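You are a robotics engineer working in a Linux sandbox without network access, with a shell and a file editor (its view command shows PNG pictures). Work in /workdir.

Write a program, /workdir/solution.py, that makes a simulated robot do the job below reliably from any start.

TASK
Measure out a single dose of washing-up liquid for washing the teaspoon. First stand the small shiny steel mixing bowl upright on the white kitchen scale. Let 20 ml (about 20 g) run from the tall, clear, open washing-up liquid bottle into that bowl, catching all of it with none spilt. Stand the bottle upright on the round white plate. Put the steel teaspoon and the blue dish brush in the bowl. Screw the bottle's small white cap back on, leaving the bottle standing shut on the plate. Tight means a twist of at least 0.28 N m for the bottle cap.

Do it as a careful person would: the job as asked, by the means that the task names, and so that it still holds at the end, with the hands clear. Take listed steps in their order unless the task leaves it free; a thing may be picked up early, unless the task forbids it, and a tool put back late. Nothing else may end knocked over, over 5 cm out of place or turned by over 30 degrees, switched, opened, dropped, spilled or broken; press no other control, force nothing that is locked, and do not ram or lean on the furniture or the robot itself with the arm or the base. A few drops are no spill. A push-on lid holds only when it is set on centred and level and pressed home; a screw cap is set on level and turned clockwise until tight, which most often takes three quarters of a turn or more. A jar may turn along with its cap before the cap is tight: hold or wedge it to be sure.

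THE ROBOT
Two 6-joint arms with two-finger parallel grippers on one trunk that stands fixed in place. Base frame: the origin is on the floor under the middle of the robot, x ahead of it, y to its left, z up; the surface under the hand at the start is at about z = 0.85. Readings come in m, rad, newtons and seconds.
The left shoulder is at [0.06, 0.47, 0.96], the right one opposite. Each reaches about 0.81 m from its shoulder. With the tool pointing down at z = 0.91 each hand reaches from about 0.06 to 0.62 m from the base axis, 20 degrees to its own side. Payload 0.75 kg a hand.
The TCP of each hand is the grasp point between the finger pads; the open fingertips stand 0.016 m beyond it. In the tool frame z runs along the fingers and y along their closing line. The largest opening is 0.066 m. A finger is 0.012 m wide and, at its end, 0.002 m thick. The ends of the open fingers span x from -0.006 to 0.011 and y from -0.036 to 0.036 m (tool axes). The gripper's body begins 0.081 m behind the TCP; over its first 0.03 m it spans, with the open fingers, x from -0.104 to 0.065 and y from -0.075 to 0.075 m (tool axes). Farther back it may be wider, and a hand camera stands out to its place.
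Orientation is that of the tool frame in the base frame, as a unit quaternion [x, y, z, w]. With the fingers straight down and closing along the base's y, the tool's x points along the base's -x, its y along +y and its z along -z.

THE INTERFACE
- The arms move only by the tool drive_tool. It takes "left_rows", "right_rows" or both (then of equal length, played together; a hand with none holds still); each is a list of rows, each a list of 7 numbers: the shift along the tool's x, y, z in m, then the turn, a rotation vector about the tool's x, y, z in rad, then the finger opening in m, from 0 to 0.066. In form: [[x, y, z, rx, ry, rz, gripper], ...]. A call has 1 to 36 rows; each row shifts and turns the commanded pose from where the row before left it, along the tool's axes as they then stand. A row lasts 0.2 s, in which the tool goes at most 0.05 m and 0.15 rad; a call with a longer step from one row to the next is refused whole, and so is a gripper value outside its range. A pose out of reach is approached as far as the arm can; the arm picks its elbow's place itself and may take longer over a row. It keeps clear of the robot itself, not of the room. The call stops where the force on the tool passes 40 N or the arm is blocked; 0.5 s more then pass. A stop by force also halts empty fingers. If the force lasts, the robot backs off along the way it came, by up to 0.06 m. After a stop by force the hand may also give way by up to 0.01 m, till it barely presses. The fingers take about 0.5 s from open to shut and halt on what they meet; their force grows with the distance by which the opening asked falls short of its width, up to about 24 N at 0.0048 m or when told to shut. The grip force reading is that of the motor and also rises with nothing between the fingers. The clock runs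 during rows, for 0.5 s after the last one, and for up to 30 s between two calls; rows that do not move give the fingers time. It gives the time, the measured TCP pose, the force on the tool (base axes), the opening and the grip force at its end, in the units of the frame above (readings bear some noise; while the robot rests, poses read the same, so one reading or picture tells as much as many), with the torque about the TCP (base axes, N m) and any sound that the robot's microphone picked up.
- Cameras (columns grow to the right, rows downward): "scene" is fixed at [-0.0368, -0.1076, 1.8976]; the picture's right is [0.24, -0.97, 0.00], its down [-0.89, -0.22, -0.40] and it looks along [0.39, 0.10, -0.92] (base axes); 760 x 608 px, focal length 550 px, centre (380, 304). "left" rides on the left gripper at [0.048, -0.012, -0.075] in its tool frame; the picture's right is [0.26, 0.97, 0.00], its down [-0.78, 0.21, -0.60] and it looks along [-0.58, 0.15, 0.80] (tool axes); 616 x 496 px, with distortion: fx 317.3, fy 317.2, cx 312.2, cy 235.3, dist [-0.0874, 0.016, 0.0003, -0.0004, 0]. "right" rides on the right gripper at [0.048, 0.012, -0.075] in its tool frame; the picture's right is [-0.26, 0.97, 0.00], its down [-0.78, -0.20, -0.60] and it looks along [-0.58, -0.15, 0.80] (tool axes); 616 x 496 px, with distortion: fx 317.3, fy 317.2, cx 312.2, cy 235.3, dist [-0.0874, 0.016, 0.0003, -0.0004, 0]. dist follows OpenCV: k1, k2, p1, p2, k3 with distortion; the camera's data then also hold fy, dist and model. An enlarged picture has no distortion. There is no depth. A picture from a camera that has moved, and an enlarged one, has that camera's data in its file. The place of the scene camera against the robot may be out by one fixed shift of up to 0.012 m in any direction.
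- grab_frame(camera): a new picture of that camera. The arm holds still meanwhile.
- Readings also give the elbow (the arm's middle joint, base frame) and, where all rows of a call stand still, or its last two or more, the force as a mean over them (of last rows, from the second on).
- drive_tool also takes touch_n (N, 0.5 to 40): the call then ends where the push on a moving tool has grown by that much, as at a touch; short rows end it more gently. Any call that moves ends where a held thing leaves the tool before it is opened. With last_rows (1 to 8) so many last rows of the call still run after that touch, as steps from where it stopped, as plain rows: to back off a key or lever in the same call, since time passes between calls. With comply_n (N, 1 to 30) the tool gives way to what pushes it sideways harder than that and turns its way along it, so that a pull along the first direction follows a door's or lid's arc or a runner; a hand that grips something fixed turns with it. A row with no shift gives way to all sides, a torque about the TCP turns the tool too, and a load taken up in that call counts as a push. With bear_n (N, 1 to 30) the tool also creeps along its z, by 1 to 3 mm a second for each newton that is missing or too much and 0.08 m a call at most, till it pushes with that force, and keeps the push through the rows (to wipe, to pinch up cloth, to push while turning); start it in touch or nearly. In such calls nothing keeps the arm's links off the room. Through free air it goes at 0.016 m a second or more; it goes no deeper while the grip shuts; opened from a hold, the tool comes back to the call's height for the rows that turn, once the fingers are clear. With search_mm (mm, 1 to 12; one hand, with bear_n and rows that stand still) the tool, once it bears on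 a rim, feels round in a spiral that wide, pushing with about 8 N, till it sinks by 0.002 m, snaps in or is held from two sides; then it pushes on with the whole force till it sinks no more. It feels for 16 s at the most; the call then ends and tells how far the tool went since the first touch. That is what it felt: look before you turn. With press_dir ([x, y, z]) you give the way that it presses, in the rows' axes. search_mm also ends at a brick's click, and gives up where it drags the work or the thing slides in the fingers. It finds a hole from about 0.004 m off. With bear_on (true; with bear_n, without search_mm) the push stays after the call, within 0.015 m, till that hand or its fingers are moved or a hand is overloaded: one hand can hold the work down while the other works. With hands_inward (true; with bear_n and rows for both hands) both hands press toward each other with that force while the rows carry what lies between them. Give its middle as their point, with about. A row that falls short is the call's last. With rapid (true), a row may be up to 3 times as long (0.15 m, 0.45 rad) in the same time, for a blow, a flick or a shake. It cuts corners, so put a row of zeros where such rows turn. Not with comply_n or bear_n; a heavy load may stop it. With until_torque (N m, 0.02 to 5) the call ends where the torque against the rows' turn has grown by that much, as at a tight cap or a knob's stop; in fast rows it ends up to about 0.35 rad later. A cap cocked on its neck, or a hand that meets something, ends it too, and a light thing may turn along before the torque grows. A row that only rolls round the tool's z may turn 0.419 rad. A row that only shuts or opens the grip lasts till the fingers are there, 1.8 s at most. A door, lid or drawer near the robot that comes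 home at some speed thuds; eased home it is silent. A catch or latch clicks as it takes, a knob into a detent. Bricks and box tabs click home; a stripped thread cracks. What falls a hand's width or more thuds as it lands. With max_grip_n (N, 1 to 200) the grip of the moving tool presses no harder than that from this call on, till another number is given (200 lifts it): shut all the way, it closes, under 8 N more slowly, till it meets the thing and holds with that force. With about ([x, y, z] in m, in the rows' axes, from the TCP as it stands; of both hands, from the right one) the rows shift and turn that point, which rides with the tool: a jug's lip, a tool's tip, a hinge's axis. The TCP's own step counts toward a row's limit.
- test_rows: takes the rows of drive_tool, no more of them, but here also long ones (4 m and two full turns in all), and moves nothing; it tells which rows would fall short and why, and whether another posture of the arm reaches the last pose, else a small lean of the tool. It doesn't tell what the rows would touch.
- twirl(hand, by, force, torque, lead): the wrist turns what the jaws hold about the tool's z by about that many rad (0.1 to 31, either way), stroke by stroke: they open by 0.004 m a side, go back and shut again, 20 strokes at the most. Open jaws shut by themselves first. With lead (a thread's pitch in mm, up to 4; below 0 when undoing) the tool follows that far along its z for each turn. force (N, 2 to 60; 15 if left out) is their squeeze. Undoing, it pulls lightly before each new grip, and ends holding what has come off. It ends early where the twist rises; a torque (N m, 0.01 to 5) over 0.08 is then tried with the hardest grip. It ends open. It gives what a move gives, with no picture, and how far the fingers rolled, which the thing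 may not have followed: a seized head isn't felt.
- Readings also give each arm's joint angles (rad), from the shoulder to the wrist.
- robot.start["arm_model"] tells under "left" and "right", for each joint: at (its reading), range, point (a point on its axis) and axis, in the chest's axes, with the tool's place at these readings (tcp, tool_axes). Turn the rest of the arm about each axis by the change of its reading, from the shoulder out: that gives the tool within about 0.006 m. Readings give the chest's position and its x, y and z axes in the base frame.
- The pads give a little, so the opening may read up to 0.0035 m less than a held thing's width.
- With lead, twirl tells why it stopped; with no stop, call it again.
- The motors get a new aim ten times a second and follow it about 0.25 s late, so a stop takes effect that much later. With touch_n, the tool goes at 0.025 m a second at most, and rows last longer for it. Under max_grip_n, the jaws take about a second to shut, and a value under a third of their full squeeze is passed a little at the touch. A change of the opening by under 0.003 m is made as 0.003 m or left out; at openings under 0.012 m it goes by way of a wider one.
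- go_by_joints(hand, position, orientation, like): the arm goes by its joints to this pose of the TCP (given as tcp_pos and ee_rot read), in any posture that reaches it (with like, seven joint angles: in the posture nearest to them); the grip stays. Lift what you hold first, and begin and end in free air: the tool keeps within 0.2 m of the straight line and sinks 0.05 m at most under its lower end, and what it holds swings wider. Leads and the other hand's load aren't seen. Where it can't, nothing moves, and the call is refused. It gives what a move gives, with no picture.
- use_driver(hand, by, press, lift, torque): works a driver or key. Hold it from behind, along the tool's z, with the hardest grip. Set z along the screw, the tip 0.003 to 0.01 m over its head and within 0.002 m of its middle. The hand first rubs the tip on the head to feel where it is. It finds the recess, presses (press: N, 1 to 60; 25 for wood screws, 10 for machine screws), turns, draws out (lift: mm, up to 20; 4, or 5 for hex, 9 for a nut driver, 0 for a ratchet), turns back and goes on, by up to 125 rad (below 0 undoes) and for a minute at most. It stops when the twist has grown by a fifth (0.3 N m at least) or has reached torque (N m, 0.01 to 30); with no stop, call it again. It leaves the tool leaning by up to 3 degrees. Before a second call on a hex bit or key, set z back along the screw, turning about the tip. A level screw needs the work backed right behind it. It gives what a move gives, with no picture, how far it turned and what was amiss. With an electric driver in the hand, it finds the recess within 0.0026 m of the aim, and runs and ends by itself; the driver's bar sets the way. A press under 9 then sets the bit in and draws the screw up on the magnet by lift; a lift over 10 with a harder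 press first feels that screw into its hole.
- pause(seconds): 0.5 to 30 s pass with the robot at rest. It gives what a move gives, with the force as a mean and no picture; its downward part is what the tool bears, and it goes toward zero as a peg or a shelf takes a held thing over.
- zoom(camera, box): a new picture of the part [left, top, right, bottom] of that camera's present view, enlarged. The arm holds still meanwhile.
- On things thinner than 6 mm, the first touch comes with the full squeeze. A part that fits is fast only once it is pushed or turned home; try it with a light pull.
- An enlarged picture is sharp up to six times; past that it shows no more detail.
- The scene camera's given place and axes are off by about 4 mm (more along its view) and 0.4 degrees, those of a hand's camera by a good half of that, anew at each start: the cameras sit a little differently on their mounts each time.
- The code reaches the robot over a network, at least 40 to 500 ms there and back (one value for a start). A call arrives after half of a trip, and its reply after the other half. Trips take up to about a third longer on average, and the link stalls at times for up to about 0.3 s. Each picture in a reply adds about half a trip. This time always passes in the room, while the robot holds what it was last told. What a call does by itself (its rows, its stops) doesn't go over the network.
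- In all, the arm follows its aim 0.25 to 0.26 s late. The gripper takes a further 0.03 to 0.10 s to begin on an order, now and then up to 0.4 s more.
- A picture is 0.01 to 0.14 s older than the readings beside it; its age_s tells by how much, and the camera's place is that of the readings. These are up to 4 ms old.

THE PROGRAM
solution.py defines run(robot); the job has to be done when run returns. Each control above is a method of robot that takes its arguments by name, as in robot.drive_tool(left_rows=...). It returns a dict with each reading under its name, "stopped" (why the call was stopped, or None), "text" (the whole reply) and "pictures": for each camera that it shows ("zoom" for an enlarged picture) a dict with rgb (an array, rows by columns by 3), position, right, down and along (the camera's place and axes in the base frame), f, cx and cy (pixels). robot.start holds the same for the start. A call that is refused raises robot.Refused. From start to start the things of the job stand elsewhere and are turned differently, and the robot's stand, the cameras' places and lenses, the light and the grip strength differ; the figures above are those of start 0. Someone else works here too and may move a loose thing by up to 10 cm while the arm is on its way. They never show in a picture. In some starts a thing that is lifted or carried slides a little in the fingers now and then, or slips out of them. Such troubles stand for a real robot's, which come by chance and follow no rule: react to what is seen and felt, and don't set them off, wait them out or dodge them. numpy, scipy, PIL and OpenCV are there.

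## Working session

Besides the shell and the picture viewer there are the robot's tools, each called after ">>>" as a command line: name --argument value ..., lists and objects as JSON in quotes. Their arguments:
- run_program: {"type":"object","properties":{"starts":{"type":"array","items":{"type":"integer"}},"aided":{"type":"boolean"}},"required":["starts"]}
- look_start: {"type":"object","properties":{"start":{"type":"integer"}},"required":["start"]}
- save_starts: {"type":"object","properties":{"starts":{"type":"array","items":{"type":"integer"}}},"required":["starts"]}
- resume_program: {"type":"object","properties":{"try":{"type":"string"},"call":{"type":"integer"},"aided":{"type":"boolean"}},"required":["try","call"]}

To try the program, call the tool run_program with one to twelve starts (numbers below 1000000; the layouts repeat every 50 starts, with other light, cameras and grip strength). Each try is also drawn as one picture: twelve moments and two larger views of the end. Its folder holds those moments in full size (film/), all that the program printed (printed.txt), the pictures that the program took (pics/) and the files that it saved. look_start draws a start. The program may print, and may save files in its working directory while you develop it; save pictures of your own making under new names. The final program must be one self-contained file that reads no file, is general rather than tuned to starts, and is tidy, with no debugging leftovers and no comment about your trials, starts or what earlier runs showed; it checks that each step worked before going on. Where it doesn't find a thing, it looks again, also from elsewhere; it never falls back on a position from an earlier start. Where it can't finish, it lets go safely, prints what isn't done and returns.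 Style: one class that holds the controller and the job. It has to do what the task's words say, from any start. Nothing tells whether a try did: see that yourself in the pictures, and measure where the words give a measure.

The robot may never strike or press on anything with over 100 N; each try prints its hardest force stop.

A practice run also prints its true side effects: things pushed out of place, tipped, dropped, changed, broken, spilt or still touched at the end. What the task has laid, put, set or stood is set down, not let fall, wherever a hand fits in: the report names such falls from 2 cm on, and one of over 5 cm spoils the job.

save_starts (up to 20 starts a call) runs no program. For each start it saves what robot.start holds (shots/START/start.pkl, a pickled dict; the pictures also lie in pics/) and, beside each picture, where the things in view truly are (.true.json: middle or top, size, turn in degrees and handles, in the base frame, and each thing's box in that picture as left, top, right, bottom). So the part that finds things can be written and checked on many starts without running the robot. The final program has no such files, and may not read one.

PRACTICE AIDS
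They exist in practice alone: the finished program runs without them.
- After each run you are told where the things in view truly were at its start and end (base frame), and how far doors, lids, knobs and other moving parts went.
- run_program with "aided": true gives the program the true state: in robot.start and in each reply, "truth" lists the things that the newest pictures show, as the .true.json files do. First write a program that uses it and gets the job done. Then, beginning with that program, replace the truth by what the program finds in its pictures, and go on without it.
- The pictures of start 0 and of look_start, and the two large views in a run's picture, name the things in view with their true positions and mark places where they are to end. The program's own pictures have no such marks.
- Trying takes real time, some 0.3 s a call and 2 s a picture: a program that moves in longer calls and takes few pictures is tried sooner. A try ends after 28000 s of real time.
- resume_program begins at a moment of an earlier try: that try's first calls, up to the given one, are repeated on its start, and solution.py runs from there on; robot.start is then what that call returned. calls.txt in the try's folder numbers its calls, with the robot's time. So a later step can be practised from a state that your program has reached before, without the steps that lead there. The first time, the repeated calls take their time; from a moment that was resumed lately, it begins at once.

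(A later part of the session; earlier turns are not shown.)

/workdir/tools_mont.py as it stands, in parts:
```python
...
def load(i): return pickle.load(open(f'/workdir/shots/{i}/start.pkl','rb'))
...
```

View /workdir/tmp/m.png

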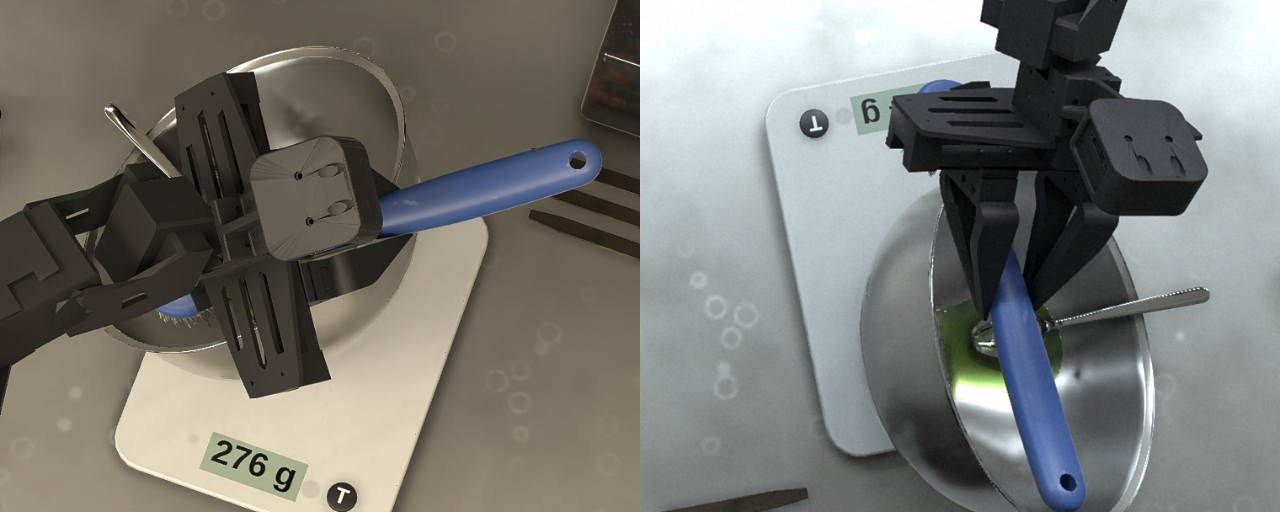

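```bash
cd /workdir && sed -n 234,275p runs/021_start19/log.txt | cut -c1-250; grep -n "STEP" runs/021_start25/log.txt
```

```text
[268 489.3 r1595] ==== STEP put_brush_in
[269 489.3 r1597] LOCATE brush scene fit 0.70 OK [0.368  0.274  0.85   1.5952] moved 0.0 off [  4. -14.] -0.6 v269_scene.pkl 2.7s
[269 489.3 r1597]   choose cost 0.00 best 0.00 378 q [ 0.42  0.03  2.02  0.38  0.97 -1.33] room 0.022 0.0s
[270 495.1 r1613]   drive 22 l p [0.374  0.2674 0.933 ] err [5.7 2.6 2.2] [ 0.1 -0.8  0.8] q [ 0.41  0.03  2.01  0.38  0.96 -1.32] F [2.8, -0.2, 6.3] T [0.22, 0.35, -0.15] gap 0.0660 0
[272 496.4 r1618] LOCATE brush left fit 0.80 OK [0.3685 0.2762 0.85   1.5862] moved 2.2 off [  4.5 -11.8] -1.1 v272_left.pkl 0.1s
[273 498.8 r1625]   drive 5 l p [0.3699 0.2662 0.8908] err [ 1.2 -0.8  1. ] [ 0.2 -0.8 -0.1] q [ 0.42  0.1   2.08  0.42  0.84 -1.4 ] F [2.6, -1.1, 7.0] T [0.16, 0.38, -0.12] gap 0.0449 0
[274 499.9 r1629]   drive 1 l p [0.3669 0.2657 0.8869] err [-1.7 -1.3 -0.9] [ 0.2  0.2 -0.5] q [ 0.42  0.11  2.08  0.43  0.85 -1.42] F [-3.9, 0.3, 1.4] T [-0.01, -0.42, 0.12] gap 0.0449 0
[275 501.0 r1634]   drive 1 l p [0.3674 0.2659 0.8848] err [-0.3 -0.2  0.4] [ 0.1  0.2 -0.1] q [ 0.42  0.12  2.08  0.43  0.84 -1.42] F [0.2, 0.8, 6.0] T [0.12, 0.38, -0.19] gap 0.0449 0
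[276 502.0 r1638]   drive 1 l p [0.3683 0.265  0.8829] err [ 0.4 -1.4  0.9] [-0.1  0.  -0.3] q [ 0.42  0.13  2.08  0.43  0.84 -1.43] F [0.4, 0.4, 7.0] T [0.14, 0.4, -0.16] gap 0.0449 0
[277 503.0 r1641]   drive 1 l p [0.3695 0.2649 0.8805] err [ 1.4 -1.7  0.9] [-0.  -0.2 -0.3] q [ 0.42  0.13  2.09  0.44  0.82 -1.43] F [2.5, -1.6, 5.6] T [0.16, 0.36, -0.17] gap 0.0449 0
[278 504.0 r1645]   drive 1 l p [0.3691 0.2657 0.8791] err [ 0.7 -1.1  1.9] [ 0.  -0.3 -0.2] q [ 0.42  0.13  2.09  0.44  0.81 -1.43] F [2.1, -2.0, 6.6] T [0.16, 0.39, -0.17] gap 0.0449 0
[279 505.0 r1647]   drive 1 l p [0.3697 0.2656 0.8759] err [ 1.1 -1.4  1.1] [ 0.1 -0.1 -0.1] q [ 0.42  0.14  2.09  0.44  0.81 -1.43] F [2.2, -0.6, 6.9] T [0.16, 0.39, -0.17] gap 0.0449 0
[280 506.4 r1650]   fingers 0 l p [0.3697 0.2656 0.8756]  q [ 0.41  0.14  2.1   0.45  0.81 -1.44] F [3.1, -2.6, 6.7] T [0.26, 0.33, -0.22] gap 0.0205 33
[281 508.4 r1657]   drive 6 l p [0.3704 0.2666 0.9358] err [ 0.7  1.  -0.1] [ 0.1 -0.4 -0.2] q [ 0.41  0.03  2.01  0.38  0.98 -1.34] F [0.6, -0.2, -9.8] T [-0.21, -0.34, 0.12] gap 0.0205 33
[281 508.4 r1658]   choose cost 4.61 best 4.61 2804 q [ 0.69  0.58  1.05  0.19  0.55 -0.53] room 0.021 0.3s
[282 514.5 r1683]   drive 24 l p [0.5694 0.0237 1.0475] err [-3.  -1.4  0.4] [ 0.6 -0.3 -0.6] q [ 0.69  0.58  1.05  0.19  0.55 -0.53] F [-16.6, 12.6, -3.6] T [0.16, 0.3, -0.07] gap 0.0205 33
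[283 514.5 r1686] LOCATE bowl scene fit 0.19 LOW [ 0.5806  0.0677  0.868  -0.0037] moved 19.3 off [  6.6 -22.3]  v283_scene.pkl 2.7s
[285 516.3 r1692] LOCATE bowl left fit -0.02 LOW [ 0.5813  0.0382  0.868  -0.0037] moved 23.3 off [  7.3 -51.8]  v285_left.pkl 0.0s
[285 516.3 r1692] SEARCH bowl scene
[287 516.3 r1698] LOCATE bowl scene fit 0.15 LOW [ 0.3384 -0.2565  0.85   -0.    ] moved 10.7 off [-235.6 -346.5]  v287_scene.pkl 2.7s
[288 516.3 r1700] LOCATE bowl scene fit 0.18 LOW [ 0.3511 -0.2476  0.85   -0.    ] moved 10.9 off [-222.9 -336.6]  v288_scene.pkl 2.3s
[289 516.3 r1703] LOCATE bowl scene fit 0.17 LOW [ 0.3508 -0.249   0.85   -0.    ] moved 7.1 off [-223.2 -338. ]  v289_scene.pkl 2.5s
[290 516.3 r1705] LOCATE bowl scene fit 0.15 LOW [ 0.3307 -0.2505  0.85   -0.    ] moved 21.2 off [-243.3 -339.5]  v290_scene.pkl 2.3s
[291 516.3 r1707] LOCATE bowl scene fit 0.14 LOW [ 0.5174  0.0693  0.868  -0.    ] moved 8.5 off [-56.6 -19.7]  v291_scene.pkl 2.4s
[291 516.3 r1707] SEARCH bowl scene
[293 516.3 r1712] LOCATE bowl scene fit 0.15 LOW [ 0.3384 -0.2565  0.85   -0.    ] moved 10.7 off [-233.6 -341.5]  v293_scene.pkl 2.5s
[294 516.3 r1715] LOCATE bowl scene fit 0.18 LOW [ 0.3511 -0.2471  0.85   -0.    ] moved 10.4 off [-220.9 -332.1]  v294_scene.pkl 3.5s
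[295 516.3 r1718] LOCATE bowl scene fit 0.17 LOW [ 0.3508 -0.249   0.85   -0.    ] moved 7.1 off [-221.2 -334. ]  v295_scene.pkl 2.9s
[296 516.3 r1721] LOCATE bowl scene fit 0.15 LOW [ 0.3302 -0.25    0.85   -0.    ] moved 21.3 off [-242.8 -335. ]  v296_scene.pkl 2.3s
[297 516.3 r1723] LOCATE bowl scene fit 0.14 LOW [ 0.5174  0.0693  0.868  -0.    ] moved 8.5 off [-55.6 -15.7]  v297_scene.pkl 2.2s
[297 516.3 r1723]   choose cost 0.30 best 0.00 24 q [ 0.8   0.2   1.06  0.    1.35 -0.  ] room 0.075 0.0s
[297 516.3 r1723]   choose cost 0.30 best 0.00 24 q [ 0.8   0.2   1.06  0.    1.35 -0.  ] room 0.075 0.0s
[298 529.3 r1738]   drive 28 r p [ 0.4103 -0.1084  1.1571] err [ 0.3 -2.  -2. ] [-1.4 -0.2 -0.2] q [ 0.81  0.21  1.06 -0.02  1.37 -0.  ] F [-13.2, -13.3, -11.7] T [-0.32, 0.29, 0.02] gap 0.0660 0
[298 529.3 r1738] SEARCH bowl right
[300 530.6 r1742] LOCATE bowl right fit 0.16 LOW [ 0.4815 -0.1565  0.85   -0.    ] moved 13.0 off [ -91.5 -241.5]  v300_right.pkl 0.0s
[301 530.6 r1744] LOCATE bowl right fit 0.21 LOW [ 0.6801 -0.2493  0.85   -0.    ] moved 10.2 off [ 107.1 -334.3]  v301_right.pkl 2.6s
[302 530.6 r1747] LOCATE bowl right fit 0.14 LOW [ 0.553   0.2895  0.85   -0.    ] moved 6.5 off [-20.  204.5]  v302_right.pkl 2.8s
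[303 530.6 r1750] LOCATE bowl right fit 0.13 LOW [ 0.4704  0.4953  0.85   -0.    ] moved 11.0 off [-102.6  410.3]  v303_right.pkl 2.6s
[303 530.6 r1750] LOCATE bowl right fit 0.28 LOW [ 0.4882 -0.153   0.85   -0.    ] moved 2.4 off [ -84.8 -238. ]  v303_right.pkl 0.0s
[304 539.2 r1769]   drive 28 r p [ 0.2011 -0.6294  1.1592] err [ 1.1  0.6 -0.8] [ 0.3 -0.2  1.2] q [-0.85 -0.42  1.65  0.01  1.92 -0.02] F [7.4, -6.5, 9.2] T [-0.29, -0.27, -0.01] gap 0.0660 0
[304 539.2 r1769]   choose cost 0.30 best 0.00 24 q [ 0.81  0.17  1.11  0.    1.34 -0.  ] room 0.071 0.0s
[304 539.2 r1769]   choose cost 0.30 best 0.00 24 q [ 0.81  0.17  1.11  0.    1.34 -0.  ] room 0.071 0.0s
1:[0 0.0 r0] ==== STEP survey
51:[70 131.4 r260] ==== STEP stand_bowl
80:[96 191.5 r366] ==== STEP prepare
121:[136 267.2 r479] ==== STEP dose
184:[228 436.7 r1391] ==== STEP stand_bottle
203:[244 468.1 r1473] ==== STEP put_spoon_in
237:[278 538.7 r1658] ==== STEP put_brush_in
338:[352 677.5 r2312] ==== STEP put_brush_in
443:[433 845.7 r2844] ==== STEP put_brush_in
550:[514 1005.7 r3324] ==== STEP shut_bottle
647:[612 1174.1 r3933] ==== STEP return_plate
```

```bash
cd /workdir && cat > tmp/v2.py <<'EOF'
from dev.off import *
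for d in sys.argv[1:]:
    last=None
    for f in sorted(glob.glob('runs/%s/v*.pkl'%d)):
        D=P(f); t=D['truth'].get('steel mixing bowl')
        if t:
            k=(tuple(t['centre']),t.get('tilt'))
            if k!=last: print(d,f[-16:],k,D['reading']['time_s'],[ (n[:5],D['truth'][n]['centre'],D['truth'][n].get('tilt')) for n in('teaspoon','dish brush') if n in D['truth']])
            last=k
EOF
./py tmp/v2.py 021_start19 021_start25 | cut -c1-200 | head -40; sed -n 200,233p runs/021_start19/log.txt | cut -c1-230; ls runs/021_start19 | grep -v pkl
```

```text
021_start19 9/v003_scene.pkl ((0.51, 0.28, 0.9), 0) 7.6 [('teasp', [0.344, 0.037, 0.857], 0), ('dish ', [0.364, 0.288, 0.87], 0)]
021_start19 9/v075_scene.pkl ((0.566, 0.065, 0.918), 0) 138.7 [('teasp', [0.344, 0.037, 0.857], 0), ('dish ', [0.364, 0.288, 0.87], 0)]
021_start19 19/v264_left.pkl ((0.577, 0.101, 0.935), 47) 478.5 [('teasp', [0.601, 0.161, 0.892], 24), ('dish ', [0.364, 0.288, 0.87], 0)]
021_start19 9/v283_scene.pkl ((0.574, 0.09, 0.934), 37) 514.5 [('teasp', [0.599, 0.156, 0.903], 30), ('dish ', [0.563, 0.043, 1.038], 25)]
021_start19 9/v288_scene.pkl ((0.574, 0.089, 0.934), 37) 516.3 [('teasp', [0.599, 0.156, 0.903], 30), ('dish ', [0.563, 0.043, 1.038], 25)]
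021_start19 9/v290_scene.pkl ((0.574, 0.089, 0.934), 36) 516.3 [('teasp', [0.599, 0.156, 0.904], 30), ('dish ', [0.564, 0.043, 1.038], 25)]
021_start19 9/v293_scene.pkl ((0.572, 0.085, 0.933), 32) 516.3 [('teasp', [0.598, 0.151, 0.907], 31), ('dish ', [0.564, 0.043, 1.038], 25)]
021_start19 9/v294_scene.pkl ((0.572, 0.085, 0.933), 33) 516.3 [('teasp', [0.599, 0.149, 0.906], 30), ('dish ', [0.564, 0.043, 1.038], 25)]
021_start19 9/v296_scene.pkl ((0.573, 0.085, 0.933), 33) 516.3 [('teasp', [0.598, 0.149, 0.906], 30), ('dish ', [0.564, 0.043, 1.038], 25)]
021_start19 9/v314_right.pkl ((0.573, 0.085, 0.933), 32) 564.5 [('teasp', [0.598, 0.15, 0.906], 30), ('dish ', [0.565, 0.042, 1.036], 26)]
021_start19 19/v346_left.pkl ((0.56, 0.057, 0.918), 0) 625.1 [('teasp', [0.601, 0.11, 0.929], 59), ('dish ', [0.365, 0.287, 0.87], 0)]
021_start19 19/v373_left.pkl ((0.558, 0.061, 0.918), 0) 674.5 [('teasp', [0.601, 0.112, 0.929], 58), ('dish ', [0.583, 0.017, 0.952], 35)]
021_start25 5/v003_scene.pkl ((0.51, 0.23, 0.9), 0) 7.8 [('teasp', [0.347, -0.132, 0.857], 0), ('dish ', [0.332, 0.147, 0.87], 0)]
021_start25 25/v074_left.pkl ((0.464, 0.308, 0.9), 0) 154.4 [('teasp', [0.347, -0.132, 0.857], 0), ('dish ', [0.332, 0.147, 0.87], 0)]
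021_start25 5/v096_scene.pkl ((0.565, 0.019, 0.918), 0) 191.5 [('teasp', [0.347, -0.132, 0.857], 0), ('dish ', [0.332, 0.147, 0.87], 0)]
021_start25 25/v274_left.pkl ((0.571, 0.02, 0.935), 47) 526.9 [('teasp', [0.591, 0.094, 0.893], 21), ('dish ', [0.332, 0.147, 0.87], 0)]
021_start25 5/v293_scene.pkl ((0.614, 0.02, 0.935), 47) 566.8 [('teasp', [0.608, 0.096, 0.894], 17), ('dish ', [0.581, 0.024, 1.037], 34)]
021_start25 25/v295_left.pkl ((0.615, 0.02, 0.935), 47) 568.9 [('teasp', [0.609, 0.096, 0.894], 17), ('dish ', [0.581, 0.024, 1.038], 34)]
021_start25 5/v297_scene.pkl ((0.615, 0.02, 0.935), 46) 568.9 [('teasp', [0.609, 0.096, 0.894], 18), ('dish ', [0.581, 0.024, 1.038], 34)]
021_start25 5/v310_right.pkl ((0.616, 0.02, 0.935), 46) 585.8 [('teasp', [0.609, 0.096, 0.894], 18), ('dish ', [0.582, 0.023, 1.038], 34)]
021_start25 5/v323_right.pkl ((0.616, 0.02, 0.935), 47) 621.1 [('teasp', [0.609, 0.096, 0.894], 18), ('dish ', [0.583, 0.023, 1.036], 33)]
021_start25 5/v324_right.pkl ((0.615, 0.02, 0.935), 47) 621.1 [('teasp', [0.609, 0.096, 0.894], 18), ('dish ', [0.583, 0.023, 1.036], 33)]
021_start25 5/v332_right.pkl ((0.616, 0.02, 0.935), 47) 639.8 [('teasp', [0.609, 0.096, 0.894], 17), ('dish ', [0.583, 0.023, 1.035], 33)]
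021_start25 25/v355_left.pkl ((0.614, 0.02, 0.935), 47) 686.1 [('teasp', [0.609, 0.096, 0.893], 17), ('dish ', [0.332, 0.144, 0.87], 0)]
021_start25 5/v374_scene.pkl ((0.615, 0.02, 0.935), 47) 730.1 [('teasp', [0.598, 0.095, 0.893], 17), ('dish ', [0.559, -0.01, 1.037], 37)]
021_start25 5/v380_scene.pkl ((0.615, 0.02, 0.935), 46) 732.1 [('teasp', [0.598, 0.095, 0.893], 17), ('dish ', [0.559, -0.01, 1.036], 37)]
021_start25 5/v391_right.pkl ((0.615, 0.021, 0.935), 47) 749.1 [('teasp', [0.598, 0.095, 0.893], 17), ('dish ', [0.559, -0.01, 1.036], 38)]
021_start25 5/v397_right.pkl ((0.615, 0.021, 0.935), 46) 766.0 [('teasp', [0.598, 0.095, 0.893], 17), ('dish ', [0.559, -0.01, 1.036], 38)]
021_start25 5/v404_right.pkl ((0.615, 0.022, 0.935), 46) 784.5 [('teasp', [0.598, 0.096, 0.893], 18), ('dish ', [0.559, -0.01, 1.036], 38)]
021_start25 5/v412_right.pkl ((0.616, 0.022, 0.935), 46) 802.5 [('teasp', [0.598, 0.096, 0.894], 18), ('dish ', [0.559, -0.01, 1.035], 38)]
021_start25 25/v436_left.pkl ((0.601, 0.017, 0.935), 47) 854.2 [('teasp', [0.576, 0.089, 0.894], 33), ('dish ', [0.331, 0.144, 0.87], 0)]
[234 424.6 r1427] ==== STEP put_spoon_in
[235 424.6 r1429] LOCATE spoon scene fit 0.60 OK [ 0.3456  0.03    0.85   -0.061 ] moved 0.4 off [ 1.6 -7. ] -0.5 v235_scene.pkl 1.9s
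[235 424.6 r1429]   choose cost 0.00 best 0.00 378 q [ 1.25  0.42  1.54 -0.56  1.05  1.44] room 0.024 0.0s
[236 434.4 r1440]   drive 36 l p [0.3042 0.035  0.9236] err [ 0.8  2.4 -0.8] [ 0.1 -0.1  0.3] q [ 1.25  0.42  1.54 -0.57  1.05  1.45] F [-4.7, 14.1, 0.7] T [0.35, 0.1, 0.23] gap 0.0660 0
[238 435.7 r1444] LOCATE spoon left fit 0.55 OK [ 0.3496  0.0308  0.85   -0.061 ] moved 4.1 off [ 5.6 -6.2] -0.5 v238_left.pkl 0.1s
[239 438.1 r1447]   drive 5 l p [0.3038 0.0312 0.8828] err [-3.7 -2.1 -0.6] [-0.   0.  -0.3] q [ 1.25  0.48  1.59 -0.6   0.95  1.51] F [1.0, -3.2, 6.0] T [0.32, 0.09, 0.25] gap 0.0251 0
[240 439.2 r1448]   drive 1 l p [0.3038 0.0314 0.8821] err [-3.7 -1.9  0.7] [-0.   0.  -0.3] q [ 1.25  0.48  1.59 -0.6   0.95  1.51] F [-0.7, 0.2, 4.6] T [0.19, 0.06, 0.14] gap 0.0251 0
[241 440.2 r1450]   drive 1 l p [0.3037 0.0315 0.8819] err [-4.  -1.7  0.5] [-0.   0.  -0.3] q [ 1.25  0.48  1.59 -0.6   0.95  1.51] F [-0.1, 0.3, 3.8] T [0.21, 0.07, 0.18] gap 0.0251 0
[242 441.2 r1451]   drive 1 l p [0.3037 0.0315 0.8817] err [-4.1 -1.4  0. ] [ 0.1  0.1 -0.3] q [ 1.25  0.48  1.59 -0.6   0.95  1.51] F [0.3, 1.2, 4.6] T [0.19, 0.06, 0.15] gap 0.0251 0
[243 442.3 r1453]   drive 1 l p [0.3037 0.0317 0.8817] err [-4.  -1.3  0.9] [ 0.1  0.1 -0.3] q [ 1.25  0.48  1.59 -0.6   0.95  1.51] F [-0.8, 0.5, 3.3] T [0.15, 0.03, 0.13] gap 0.0251 0
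[244 443.4 r1454]   drive 1 l p [0.3037 0.0318 0.8815] err [-3.9 -1.5  1.3] [ 0.1  0.1 -0.3] q [ 1.25  0.48  1.59 -0.6   0.95  1.51] F [-0.1, 0.9, 3.2] T [0.2, 0.03, 0.11] gap 0.0251 0
[245 444.4 r1456]   drive 1 l p [0.3036 0.0318 0.8813] err [-4.  -1.4  0.9] [ 0.1  0.1 -0.3] q [ 1.25  0.48  1.59 -0.6   0.95  1.51] F [-1.2, -1.6, 4.7] T [0.33, 0.12, 0.27] gap 0.0251 0
[246 445.4 r1458]   drive 1 l p [0.3035 0.0319 0.8811] err [-4.2 -1.4  0.5] [ 0.1  0.  -0.4] q [ 1.25  0.48  1.59 -0.61  0.95  1.51] F [-1.1, -1.7, 3.7] T [0.3, 0.09, 0.24] gap 0.0251 0
[247 446.4 r1459]   drive 1 l p [0.3037 0.0308 0.8806] err [-4.3 -2.5 -0.3] [-0.3  0.  -0.3] q [ 1.25  0.48  1.59 -0.61  0.95  1.51] F [-1.1, -1.2, 3.0] T [0.33, 0.1, 0.22] gap 0.0251 0
[248 447.4 r1461]   drive 1 l p [0.3041 0.0307 0.8809] err [-3.6 -2.5 -0.2] [-0.3 -0.1 -0.4] q [ 1.25  0.48  1.59 -0.61  0.95  1.52] F [0.8, -1.0, -0.1] T [-0.34, 0.1, -0.16] gap 0.0251 0
[249 448.5 r1463]   drive 1 l p [0.3045 0.0302 0.879 ] err [-0.4 -0.8  1.2] [-0.2 -0.1  0.1] q [ 1.25  0.49  1.59 -0.61  0.94  1.53] F [1.7, -2.4, 5.0] T [0.35, -0.03, 0.23] gap 0.0251 0
[250 449.5 r1465]   drive 1 l p [0.3036 0.031  0.8747] err [-1.6 -0.4 -0.2] [-0.2 -0.  -0.1] q [ 1.25  0.49  1.6  -0.62  0.93  1.53] F [1.2, -3.5, 5.3] T [0.36, 0.07, 0.27] gap 0.0251 0
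[251 450.5 r1467]   drive 1 l p [0.303  0.0306 0.8715] err [-2.6 -1.1 -0.5] [-0.2 -0.1 -0.1] q [ 1.25  0.5   1.6  -0.62  0.93  1.54] F [1.8, -3.4, 5.5] T [0.35, 0.09, 0.28] gap 0.0251 0
[252 451.6 r1468]   drive 1 l p [0.3027 0.0311 0.8689] err [-3.2 -0.9 -0.2] [-0.2 -0.1 -0.2] q [ 1.25  0.5   1.61 -0.62  0.92  1.54] F [1.3, -3.0, 4.9] T [0.33, 0.07, 0.25] gap 0.0251 0
[253 452.7 r1470]   drive 1 l p [0.3026 0.0311 0.8685] err [-3.7 -1.3  2.3] [-0.2 -0.2 -0.3] q [ 1.25  0.5   1.61 -0.63  0.92  1.55] F [-1.6, 0.4, 7.8] T [0.19, 0.0, 0.15] gap 0.0254 0
[254 453.7 r1472]   drive 1 l p [0.3026 0.031  0.8685] err [-4.  -1.7  5.3] [-0.1 -0.3 -0.6] q [ 1.25  0.5   1.61 -0.63  0.92  1.54] F [-3.6, 6.3, 11.4] T [0.46, 0.15, 0.39] gap 0.0257 1
[255 455.1 r1475]   fingers 0 l p [0.3038 0.0298 0.8686]  q [ 1.25  0.5   1.61 -0.64  0.91  1.55] F [-1.1, -0.8, 10.8] T [0.4, 0.18, 0.25] gap 0.0073 33
[256 457.1 r1479]   drive 6 l p [0.305  0.0337 0.9265] err [ 2.3  2.8 -2. ] [ 0.7 -0.9  0.2] q [ 1.25  0.42  1.54 -0.59  1.05  1.45] F [0.6, 1.5, -9.4] T [-0.28, -0.09, -0.25] gap 0.0073 33
[256 457.1 r1479]   choose cost 2.05 best 1.97 5529 q [ 0.34  0.47  1.31 -2.49 -0.87  0.98] room 0.016 0.3s
[257 463.3 r1491]   drive 25 l p [0.5756 0.183  0.9989] err [-5.1 -7.6  4.6] [-0.6 -0.2 -0.6] q [ 0.35  0.46  1.32 -2.48 -0.86  0.98] F [-14.6, 5.3, -3.8] T [-0.15, -0.26, 0.24] gap 0.0073 33
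[258 463.3 r1492] LOCATE bowl scene fit 0.73 OK [ 0.5657  0.0555  0.868  -0.0037] moved 0.0 off [-0.3 -9.5]  v258_scene.pkl 1.7s
[259 466.9 r1505]   drive 11 l p [0.6042 0.1739 0.9148] err [0.3 2.4 0.4] [ 0.8 -0.4  0.1] q [ 0.36  0.64  1.28 -2.43 -0.74  0.88] F [3.9, -0.5, 6.3] T [0.16, 0.31, -0.25] gap 0.0073 33
[260 468.3 r1516]   fingers 0.0233 l p [0.6038 0.1734 0.9138]  q [ 0.36  0.65  1.28 -2.42 -0.74  0.88] F [2.2, -0.8, 4.9] T [-0.02, 0.29, -0.17] gap 0.0231 0
[261 470.7 r1527]   drive 8 l p [0.5792 0.1886 0.9947] err [-1.5 -1.9  0.3] [ 0.2 -0.4 -0.8] q [ 0.34  0.47  1.31 -2.49 -0.87  0.97] F [18.2, -8.1, -0.8] T [-0.14, -0.3, 0.21] gap 0.0231 0
[261 470.7 r1527]   choose cost 0.00 best 0.00 4 q [ 0.85  0.06  1.61 -0.03  1.3   0.18] room 0.137 0.0s
[262 477.2 r1551]   drive 20 l p [0.336  0.1648 1.027 ] err [-0.1  0.3 -1. ] [ 0.1 -0.7  0.1] q [ 0.86  0.06  1.62 -0.05  1.28  0.19] F [10.0, -11.3, 2.5] T [-0.23, -0.33, -0.04] gap 0.0660 0
[267 482.2 r1574] WEIGH 217 q6 0.17
[268 489.3 r1595]   drive 29 l p [0.2004 0.6279 1.16  ] err [ 0.4 -2.1 -0. ] [-0.8 -0.8 -1. ] q [-0.86 -0.43  1.65  0.02  1.92 -0.02] F [4.0, 3.6, 0.4] T [0.37, -0.2, 0.04] gap 0.0660 0
[268 489.3 r1595] SAVED put_spoon_in at call 268
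calls.txt
film
film.png
log.txt
pics
printed.txt
solution.py
```

```bash
cd /workdir && python3 -c "
import json
for t in json.load(open('shots/8/pics/000_scene.true.json')) if isinstance(json.load(open('shots/8/pics/000_scene.true.json')),list) else json.load(open('shots/8/pics/000_scene.true.json'))['things']:
    if 'scale' in t['name']: print(t)
"; for d in runs/021*; do echo $d $(grep "LOCATE scale" $d/log.txt | tail -1 | grep -o '\[ *0\.[^]]*\]' | head -1) $(grep -B3 "SAVED stand_bowl" $d/log.txt | grep "LOCATE bowl" | grep -o '\[ *0\.[^]]*\]' | head -1) $(sed -n '/STEP stand_bowl/,/SAVED stand_bowl/p' $d/log.txt | grep choose | tail -1 | cut -d']' -f2-); done; sed -n '/STEP stand_bowl/,/SAVED stand_bowl/p' runs/021_start32/log.txt | cut -c1-220
```

```text
{'name': 'kitchen scale pan', 'top': [0.518, 0.12, 0.868], 'size': [0.146, 0.14], 'yaw': -90.0}
runs/021_start0 [0.5255 0.123 0.85 0. ] [ 0.5283 0.1232 0.868 -0.0048] choose cost 0.00 best 0.00 39 q [ 0.32 -0.2 2.03 -0. 1.1 -1.56] room 0.021 0.0s
runs/021_start1 [0.619 0.0764 0.85 0.0136] [ 0.6347 0.0716 0.868 -0.5243] choose cost 0.10 best 0.00 39 q [ 0.33 -0.05 1.91 -0.37 1.05 -1.57] room 0.026 0.0s
runs/021_start13 [0.618 0.0762 0.85 0.0086] [ 0.6091 0.0802 0.868 -0.1792] choose cost 0.03 best 0.00 39 q [ 0.36 0.13 1.66 -0. 1.16 -1.57] room 0.026 0.1s
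runs/021_start18 [ 0.5722 0.0137 0.85 -0.0086] [ 0.5795 0.0145 0.868 -0.1783] choose cost 0.03 best 0.00 39 q [ 0.66 0.06 1.82 -0.57 1.08 -1.38] room 0.026 0.0s
runs/021_start19 [ 0.5683 0.0611 0.85 -0.01 ] [ 0.5657 0.0555 0.868 -0.0037] choose cost 0.00 best 0.00 39 q [ 0.42 -0. 1.81 0.01 1.12 -1.58] room 0.026 0.0s
runs/021_start25 [0.5649 0.0237 0.85 0.01 ] [ 0.5618 0.0217 0.868 -0.3467] choose cost 0.07 best 0.00 39 q [ 0.38 -0.21 2.02 0. 1.13 1.57] room 0.026 0.1s
runs/021_start28 [0.5607 0.1735 0.85 0.005 ] [ 0.5624 0.1981 0.868 -0.0041] choose cost 0.40 best 0.00 39 q [ 0.19 -0.14 1.96 -0. 1.11 -1.57] room 0.022 0.1s
runs/021_start32 [0.5197 0.1205 0.85 0.005 ] [ 0.5198 0.1188 0.868 -0.0004] choose cost 0.00 best 0.00 39 q [ 0.34 -0.23 2.06 -0.01 1.11 -1.56] room 0.026 0.0s
runs/021_start67 [ 0.5209 0.0139 0.85 -0.0136] [0.5268 0.0182 0.868 0.0035] choose cost 0.00 best 0.00 39 q [ 0.55 -0.06 1.87 -0.01 1.12 -1.57] room 0.026 0.0s
runs/021_start8 [0.5171 0.1214 0.85 0.005 ] [0.522 0.1197 0.868 0.0045] choose cost 0.00 best 0.00 39 q [ 0.34 -0.22 2.06 -0. 1.11 -1.57] room 0.026 0.0s
[62 100.0 r210] ==== STEP stand_bowl
[63 100.0 r212] LOCATE bowl scene fit 0.58 OK [ 0.46  0.33  0.85 -0.  ] moved 0.0 off [-0.  0.]  v063_scene.pkl 1.2s
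[63 100.0 r212]   choose cost 0.00 best 0.00 126 q [ 0.34 -0.27  2.07  0.    1.12 -1.57] room 0.018 0.0s
[64 117.0 r219]   drive 21 l p [0.3556 0.3706 0.9979] err [ 0.8  3.8 -0.8] [ 0.6 -0.1  0.7] q [ 0.33 -0.26  2.07 -0.01  1.12 -1.56] F [1.0, 1.1, 6.3] T [0.05, 0.39, 0.09] gap 0.0501 0
[66 118.1 r222] LOCATE bowl left fit 0.54 OK [ 0.4585  0.3305  0.85   -0.    ] moved 1.5 off [-1.5  0.5]  v066_left.pkl 0.1s
[67 120.2 r225]   drive 6 l p [0.3639 0.3632 0.9405] err [-1.2 -0.   0.5] [0.  0.2 0. ] q [ 0.34 -0.16  2.18  0.    0.92 -1.57] F [0.8, -0.1, 5.9] T [0.09, 0.37, 0.08] gap 0.0501 0
[68 121.5 r226]   fingers 0 l p [0.3642 0.3631 0.9392]  q [ 0.34 -0.16  2.18  0.    0.91 -1.57] F [0.7, -1.8, 8.0] T [0.27, 0.4, -0.06] gap 0.0104 33
[69 123.1 r229]   drive 5 l p [0.3623 0.3641 0.9947] err [-1.7  0.9 -0.8] [0.3 0.1 0.1] q [ 0.34 -0.23  2.06 -0.01  1.11 -1.56] F [3.3, 0.4, -10.6] T [-0.14, -0.17, -0.01] gap 0.0104 33
[69 123.1 r229]   choose cost 0.00 best 0.00 39 q [ 0.34 -0.23  2.06 -0.01  1.11 -1.56] room 0.026 0.0s
[70 126.7 r235]   drive 15 l p [0.4253 0.1549 0.9909] err [ 0.2  1.7 -2.6] [0.6 0.1 0.4] q [ 0.75  0.31  1.39 -0.09  1.26 -1.13] F [-12.4, 13.6, -6.8] T [-0.25, -0.01, -0.06] gap 0.0104 32
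[71 127.8 r238]   drive 2 l p [0.4246 0.1548 0.9739] err [-0.5  1.7 -2.6] [ 0.7  0.2 -0. ] q [ 0.75  0.32  1.44 -0.09  1.2  -1.13] F [1.0, -0.1, 5.1] T [0.38, 0.42, 0.08] gap 0.0104 33
[72 128.8 r240]   drive 1 l p [0.4253 0.1524 0.9754] err [-0.4 -0.8 -0.5] [ 0.1 -0.1 -0.2] q [ 0.75  0.32  1.43 -0.09  1.2  -1.14] F [-8.4, 9.2, -3.3] T [0.02, 0.14, 0.0] gap 0.0104 33
[73 129.6 r241]   drive 1 l p [0.4255 0.1514 0.9726] err [-0.1 -0.9  0.7] [-0.1 -0.1  0.1] q [ 0.75  0.32  1.44 -0.09  1.19 -1.13] F [1.7, -1.0, 3.7] T [0.32, 0.53, 0.08] gap 0.0104 33
[74 130.4 r243]   drive 1 l p [0.4249 0.1519 0.9692] err [-0.6 -0.6  0.2] [-0.1 -0.2 -0. ] q [ 0.75  0.32  1.45 -0.09  1.18 -1.13] F [2.0, -1.1, 5.4] T [0.29, 0.5, 0.05] gap 0.0104 33
[75 131.3 r245]   drive 1 l p [0.4251 0.1516 0.9664] err [-0.2 -1.1  0.2] [-0.1 -0.2 -0. ] q [ 0.75  0.33  1.46 -0.09  1.17 -1.13] F [2.0, -0.8, 5.9] T [0.29, 0.52, 0.06] gap 0.0104 33
[76 132.1 r246]   drive 1 l p [0.425  0.1519 0.9627] err [-0.3 -0.9 -0.6] [-0.1 -0.2  0. ] q [ 0.75  0.33  1.46 -0.09  1.16 -1.13] F [1.0, 0.4, 4.7] T [0.3, 0.54, 0.09] gap 0.0104 33
[77 132.9 r247]   drive 1 l p [0.4245 0.152  0.9597] err [-0.6 -0.9 -0.7] [ 0.2 -0.1  0. ] q [ 0.75  0.33  1.47 -0.09  1.15 -1.13] F [2.3, -0.9, 4.6] T [0.31, 0.5, 0.06] gap 0.0104 32
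[78 133.8 r249]   drive 1 l p [0.4248 0.152  0.957 ] err [-0.3 -1.2 -0.5] [ 0.  -0.2 -0. ] q [ 0.75  0.33  1.48 -0.09  1.14 -1.12] F [2.4, -0.5, 4.6] T [0.28, 0.5, 0.04] gap 0.0104 33
[79 135.0 r251]   fingers 0.0454 l p [0.4241 0.1508 0.9566]  q [ 0.75  0.33  1.48 -0.09  1.14 -1.13] F [-7.8, 6.2, -0.4] T [-0.08, -0.17, 0.0] gap 0.0454 0
[80 136.8 r253]   drive 6 l p [0.4126 0.1557 1.0173] err [0.1 0.7 2. ] [-0.2 -0.5 -0.2] q [ 0.76  0.25  1.39 -0.09  1.3  -1.13] F [2.0, -0.6, -8.9] T [-0.23, -0.34, -0.07] gap 0.0454 0
[81 143.0 r260]   drive 27 l p [0.201  0.6273 1.1586] err [ 1.  -2.7 -1.4] [-0.5 -0.6 -0.8] q [-0.85 -0.43  1.66  0.01  1.91 -0.01] F [8.7, 7.3, 8.4] T [0.31, -0.11, 0.0] gap 0.0454 0
[82 143.0 r261] LOCATE bowl scene fit 0.69 OK [ 0.5198  0.1188  0.868  -0.0004] moved 0.5 off [ 0.8 -0.2]  v082_scene.pkl 1.6s
[82 143.0 r262] SAVED stand_bowl at call 82
```

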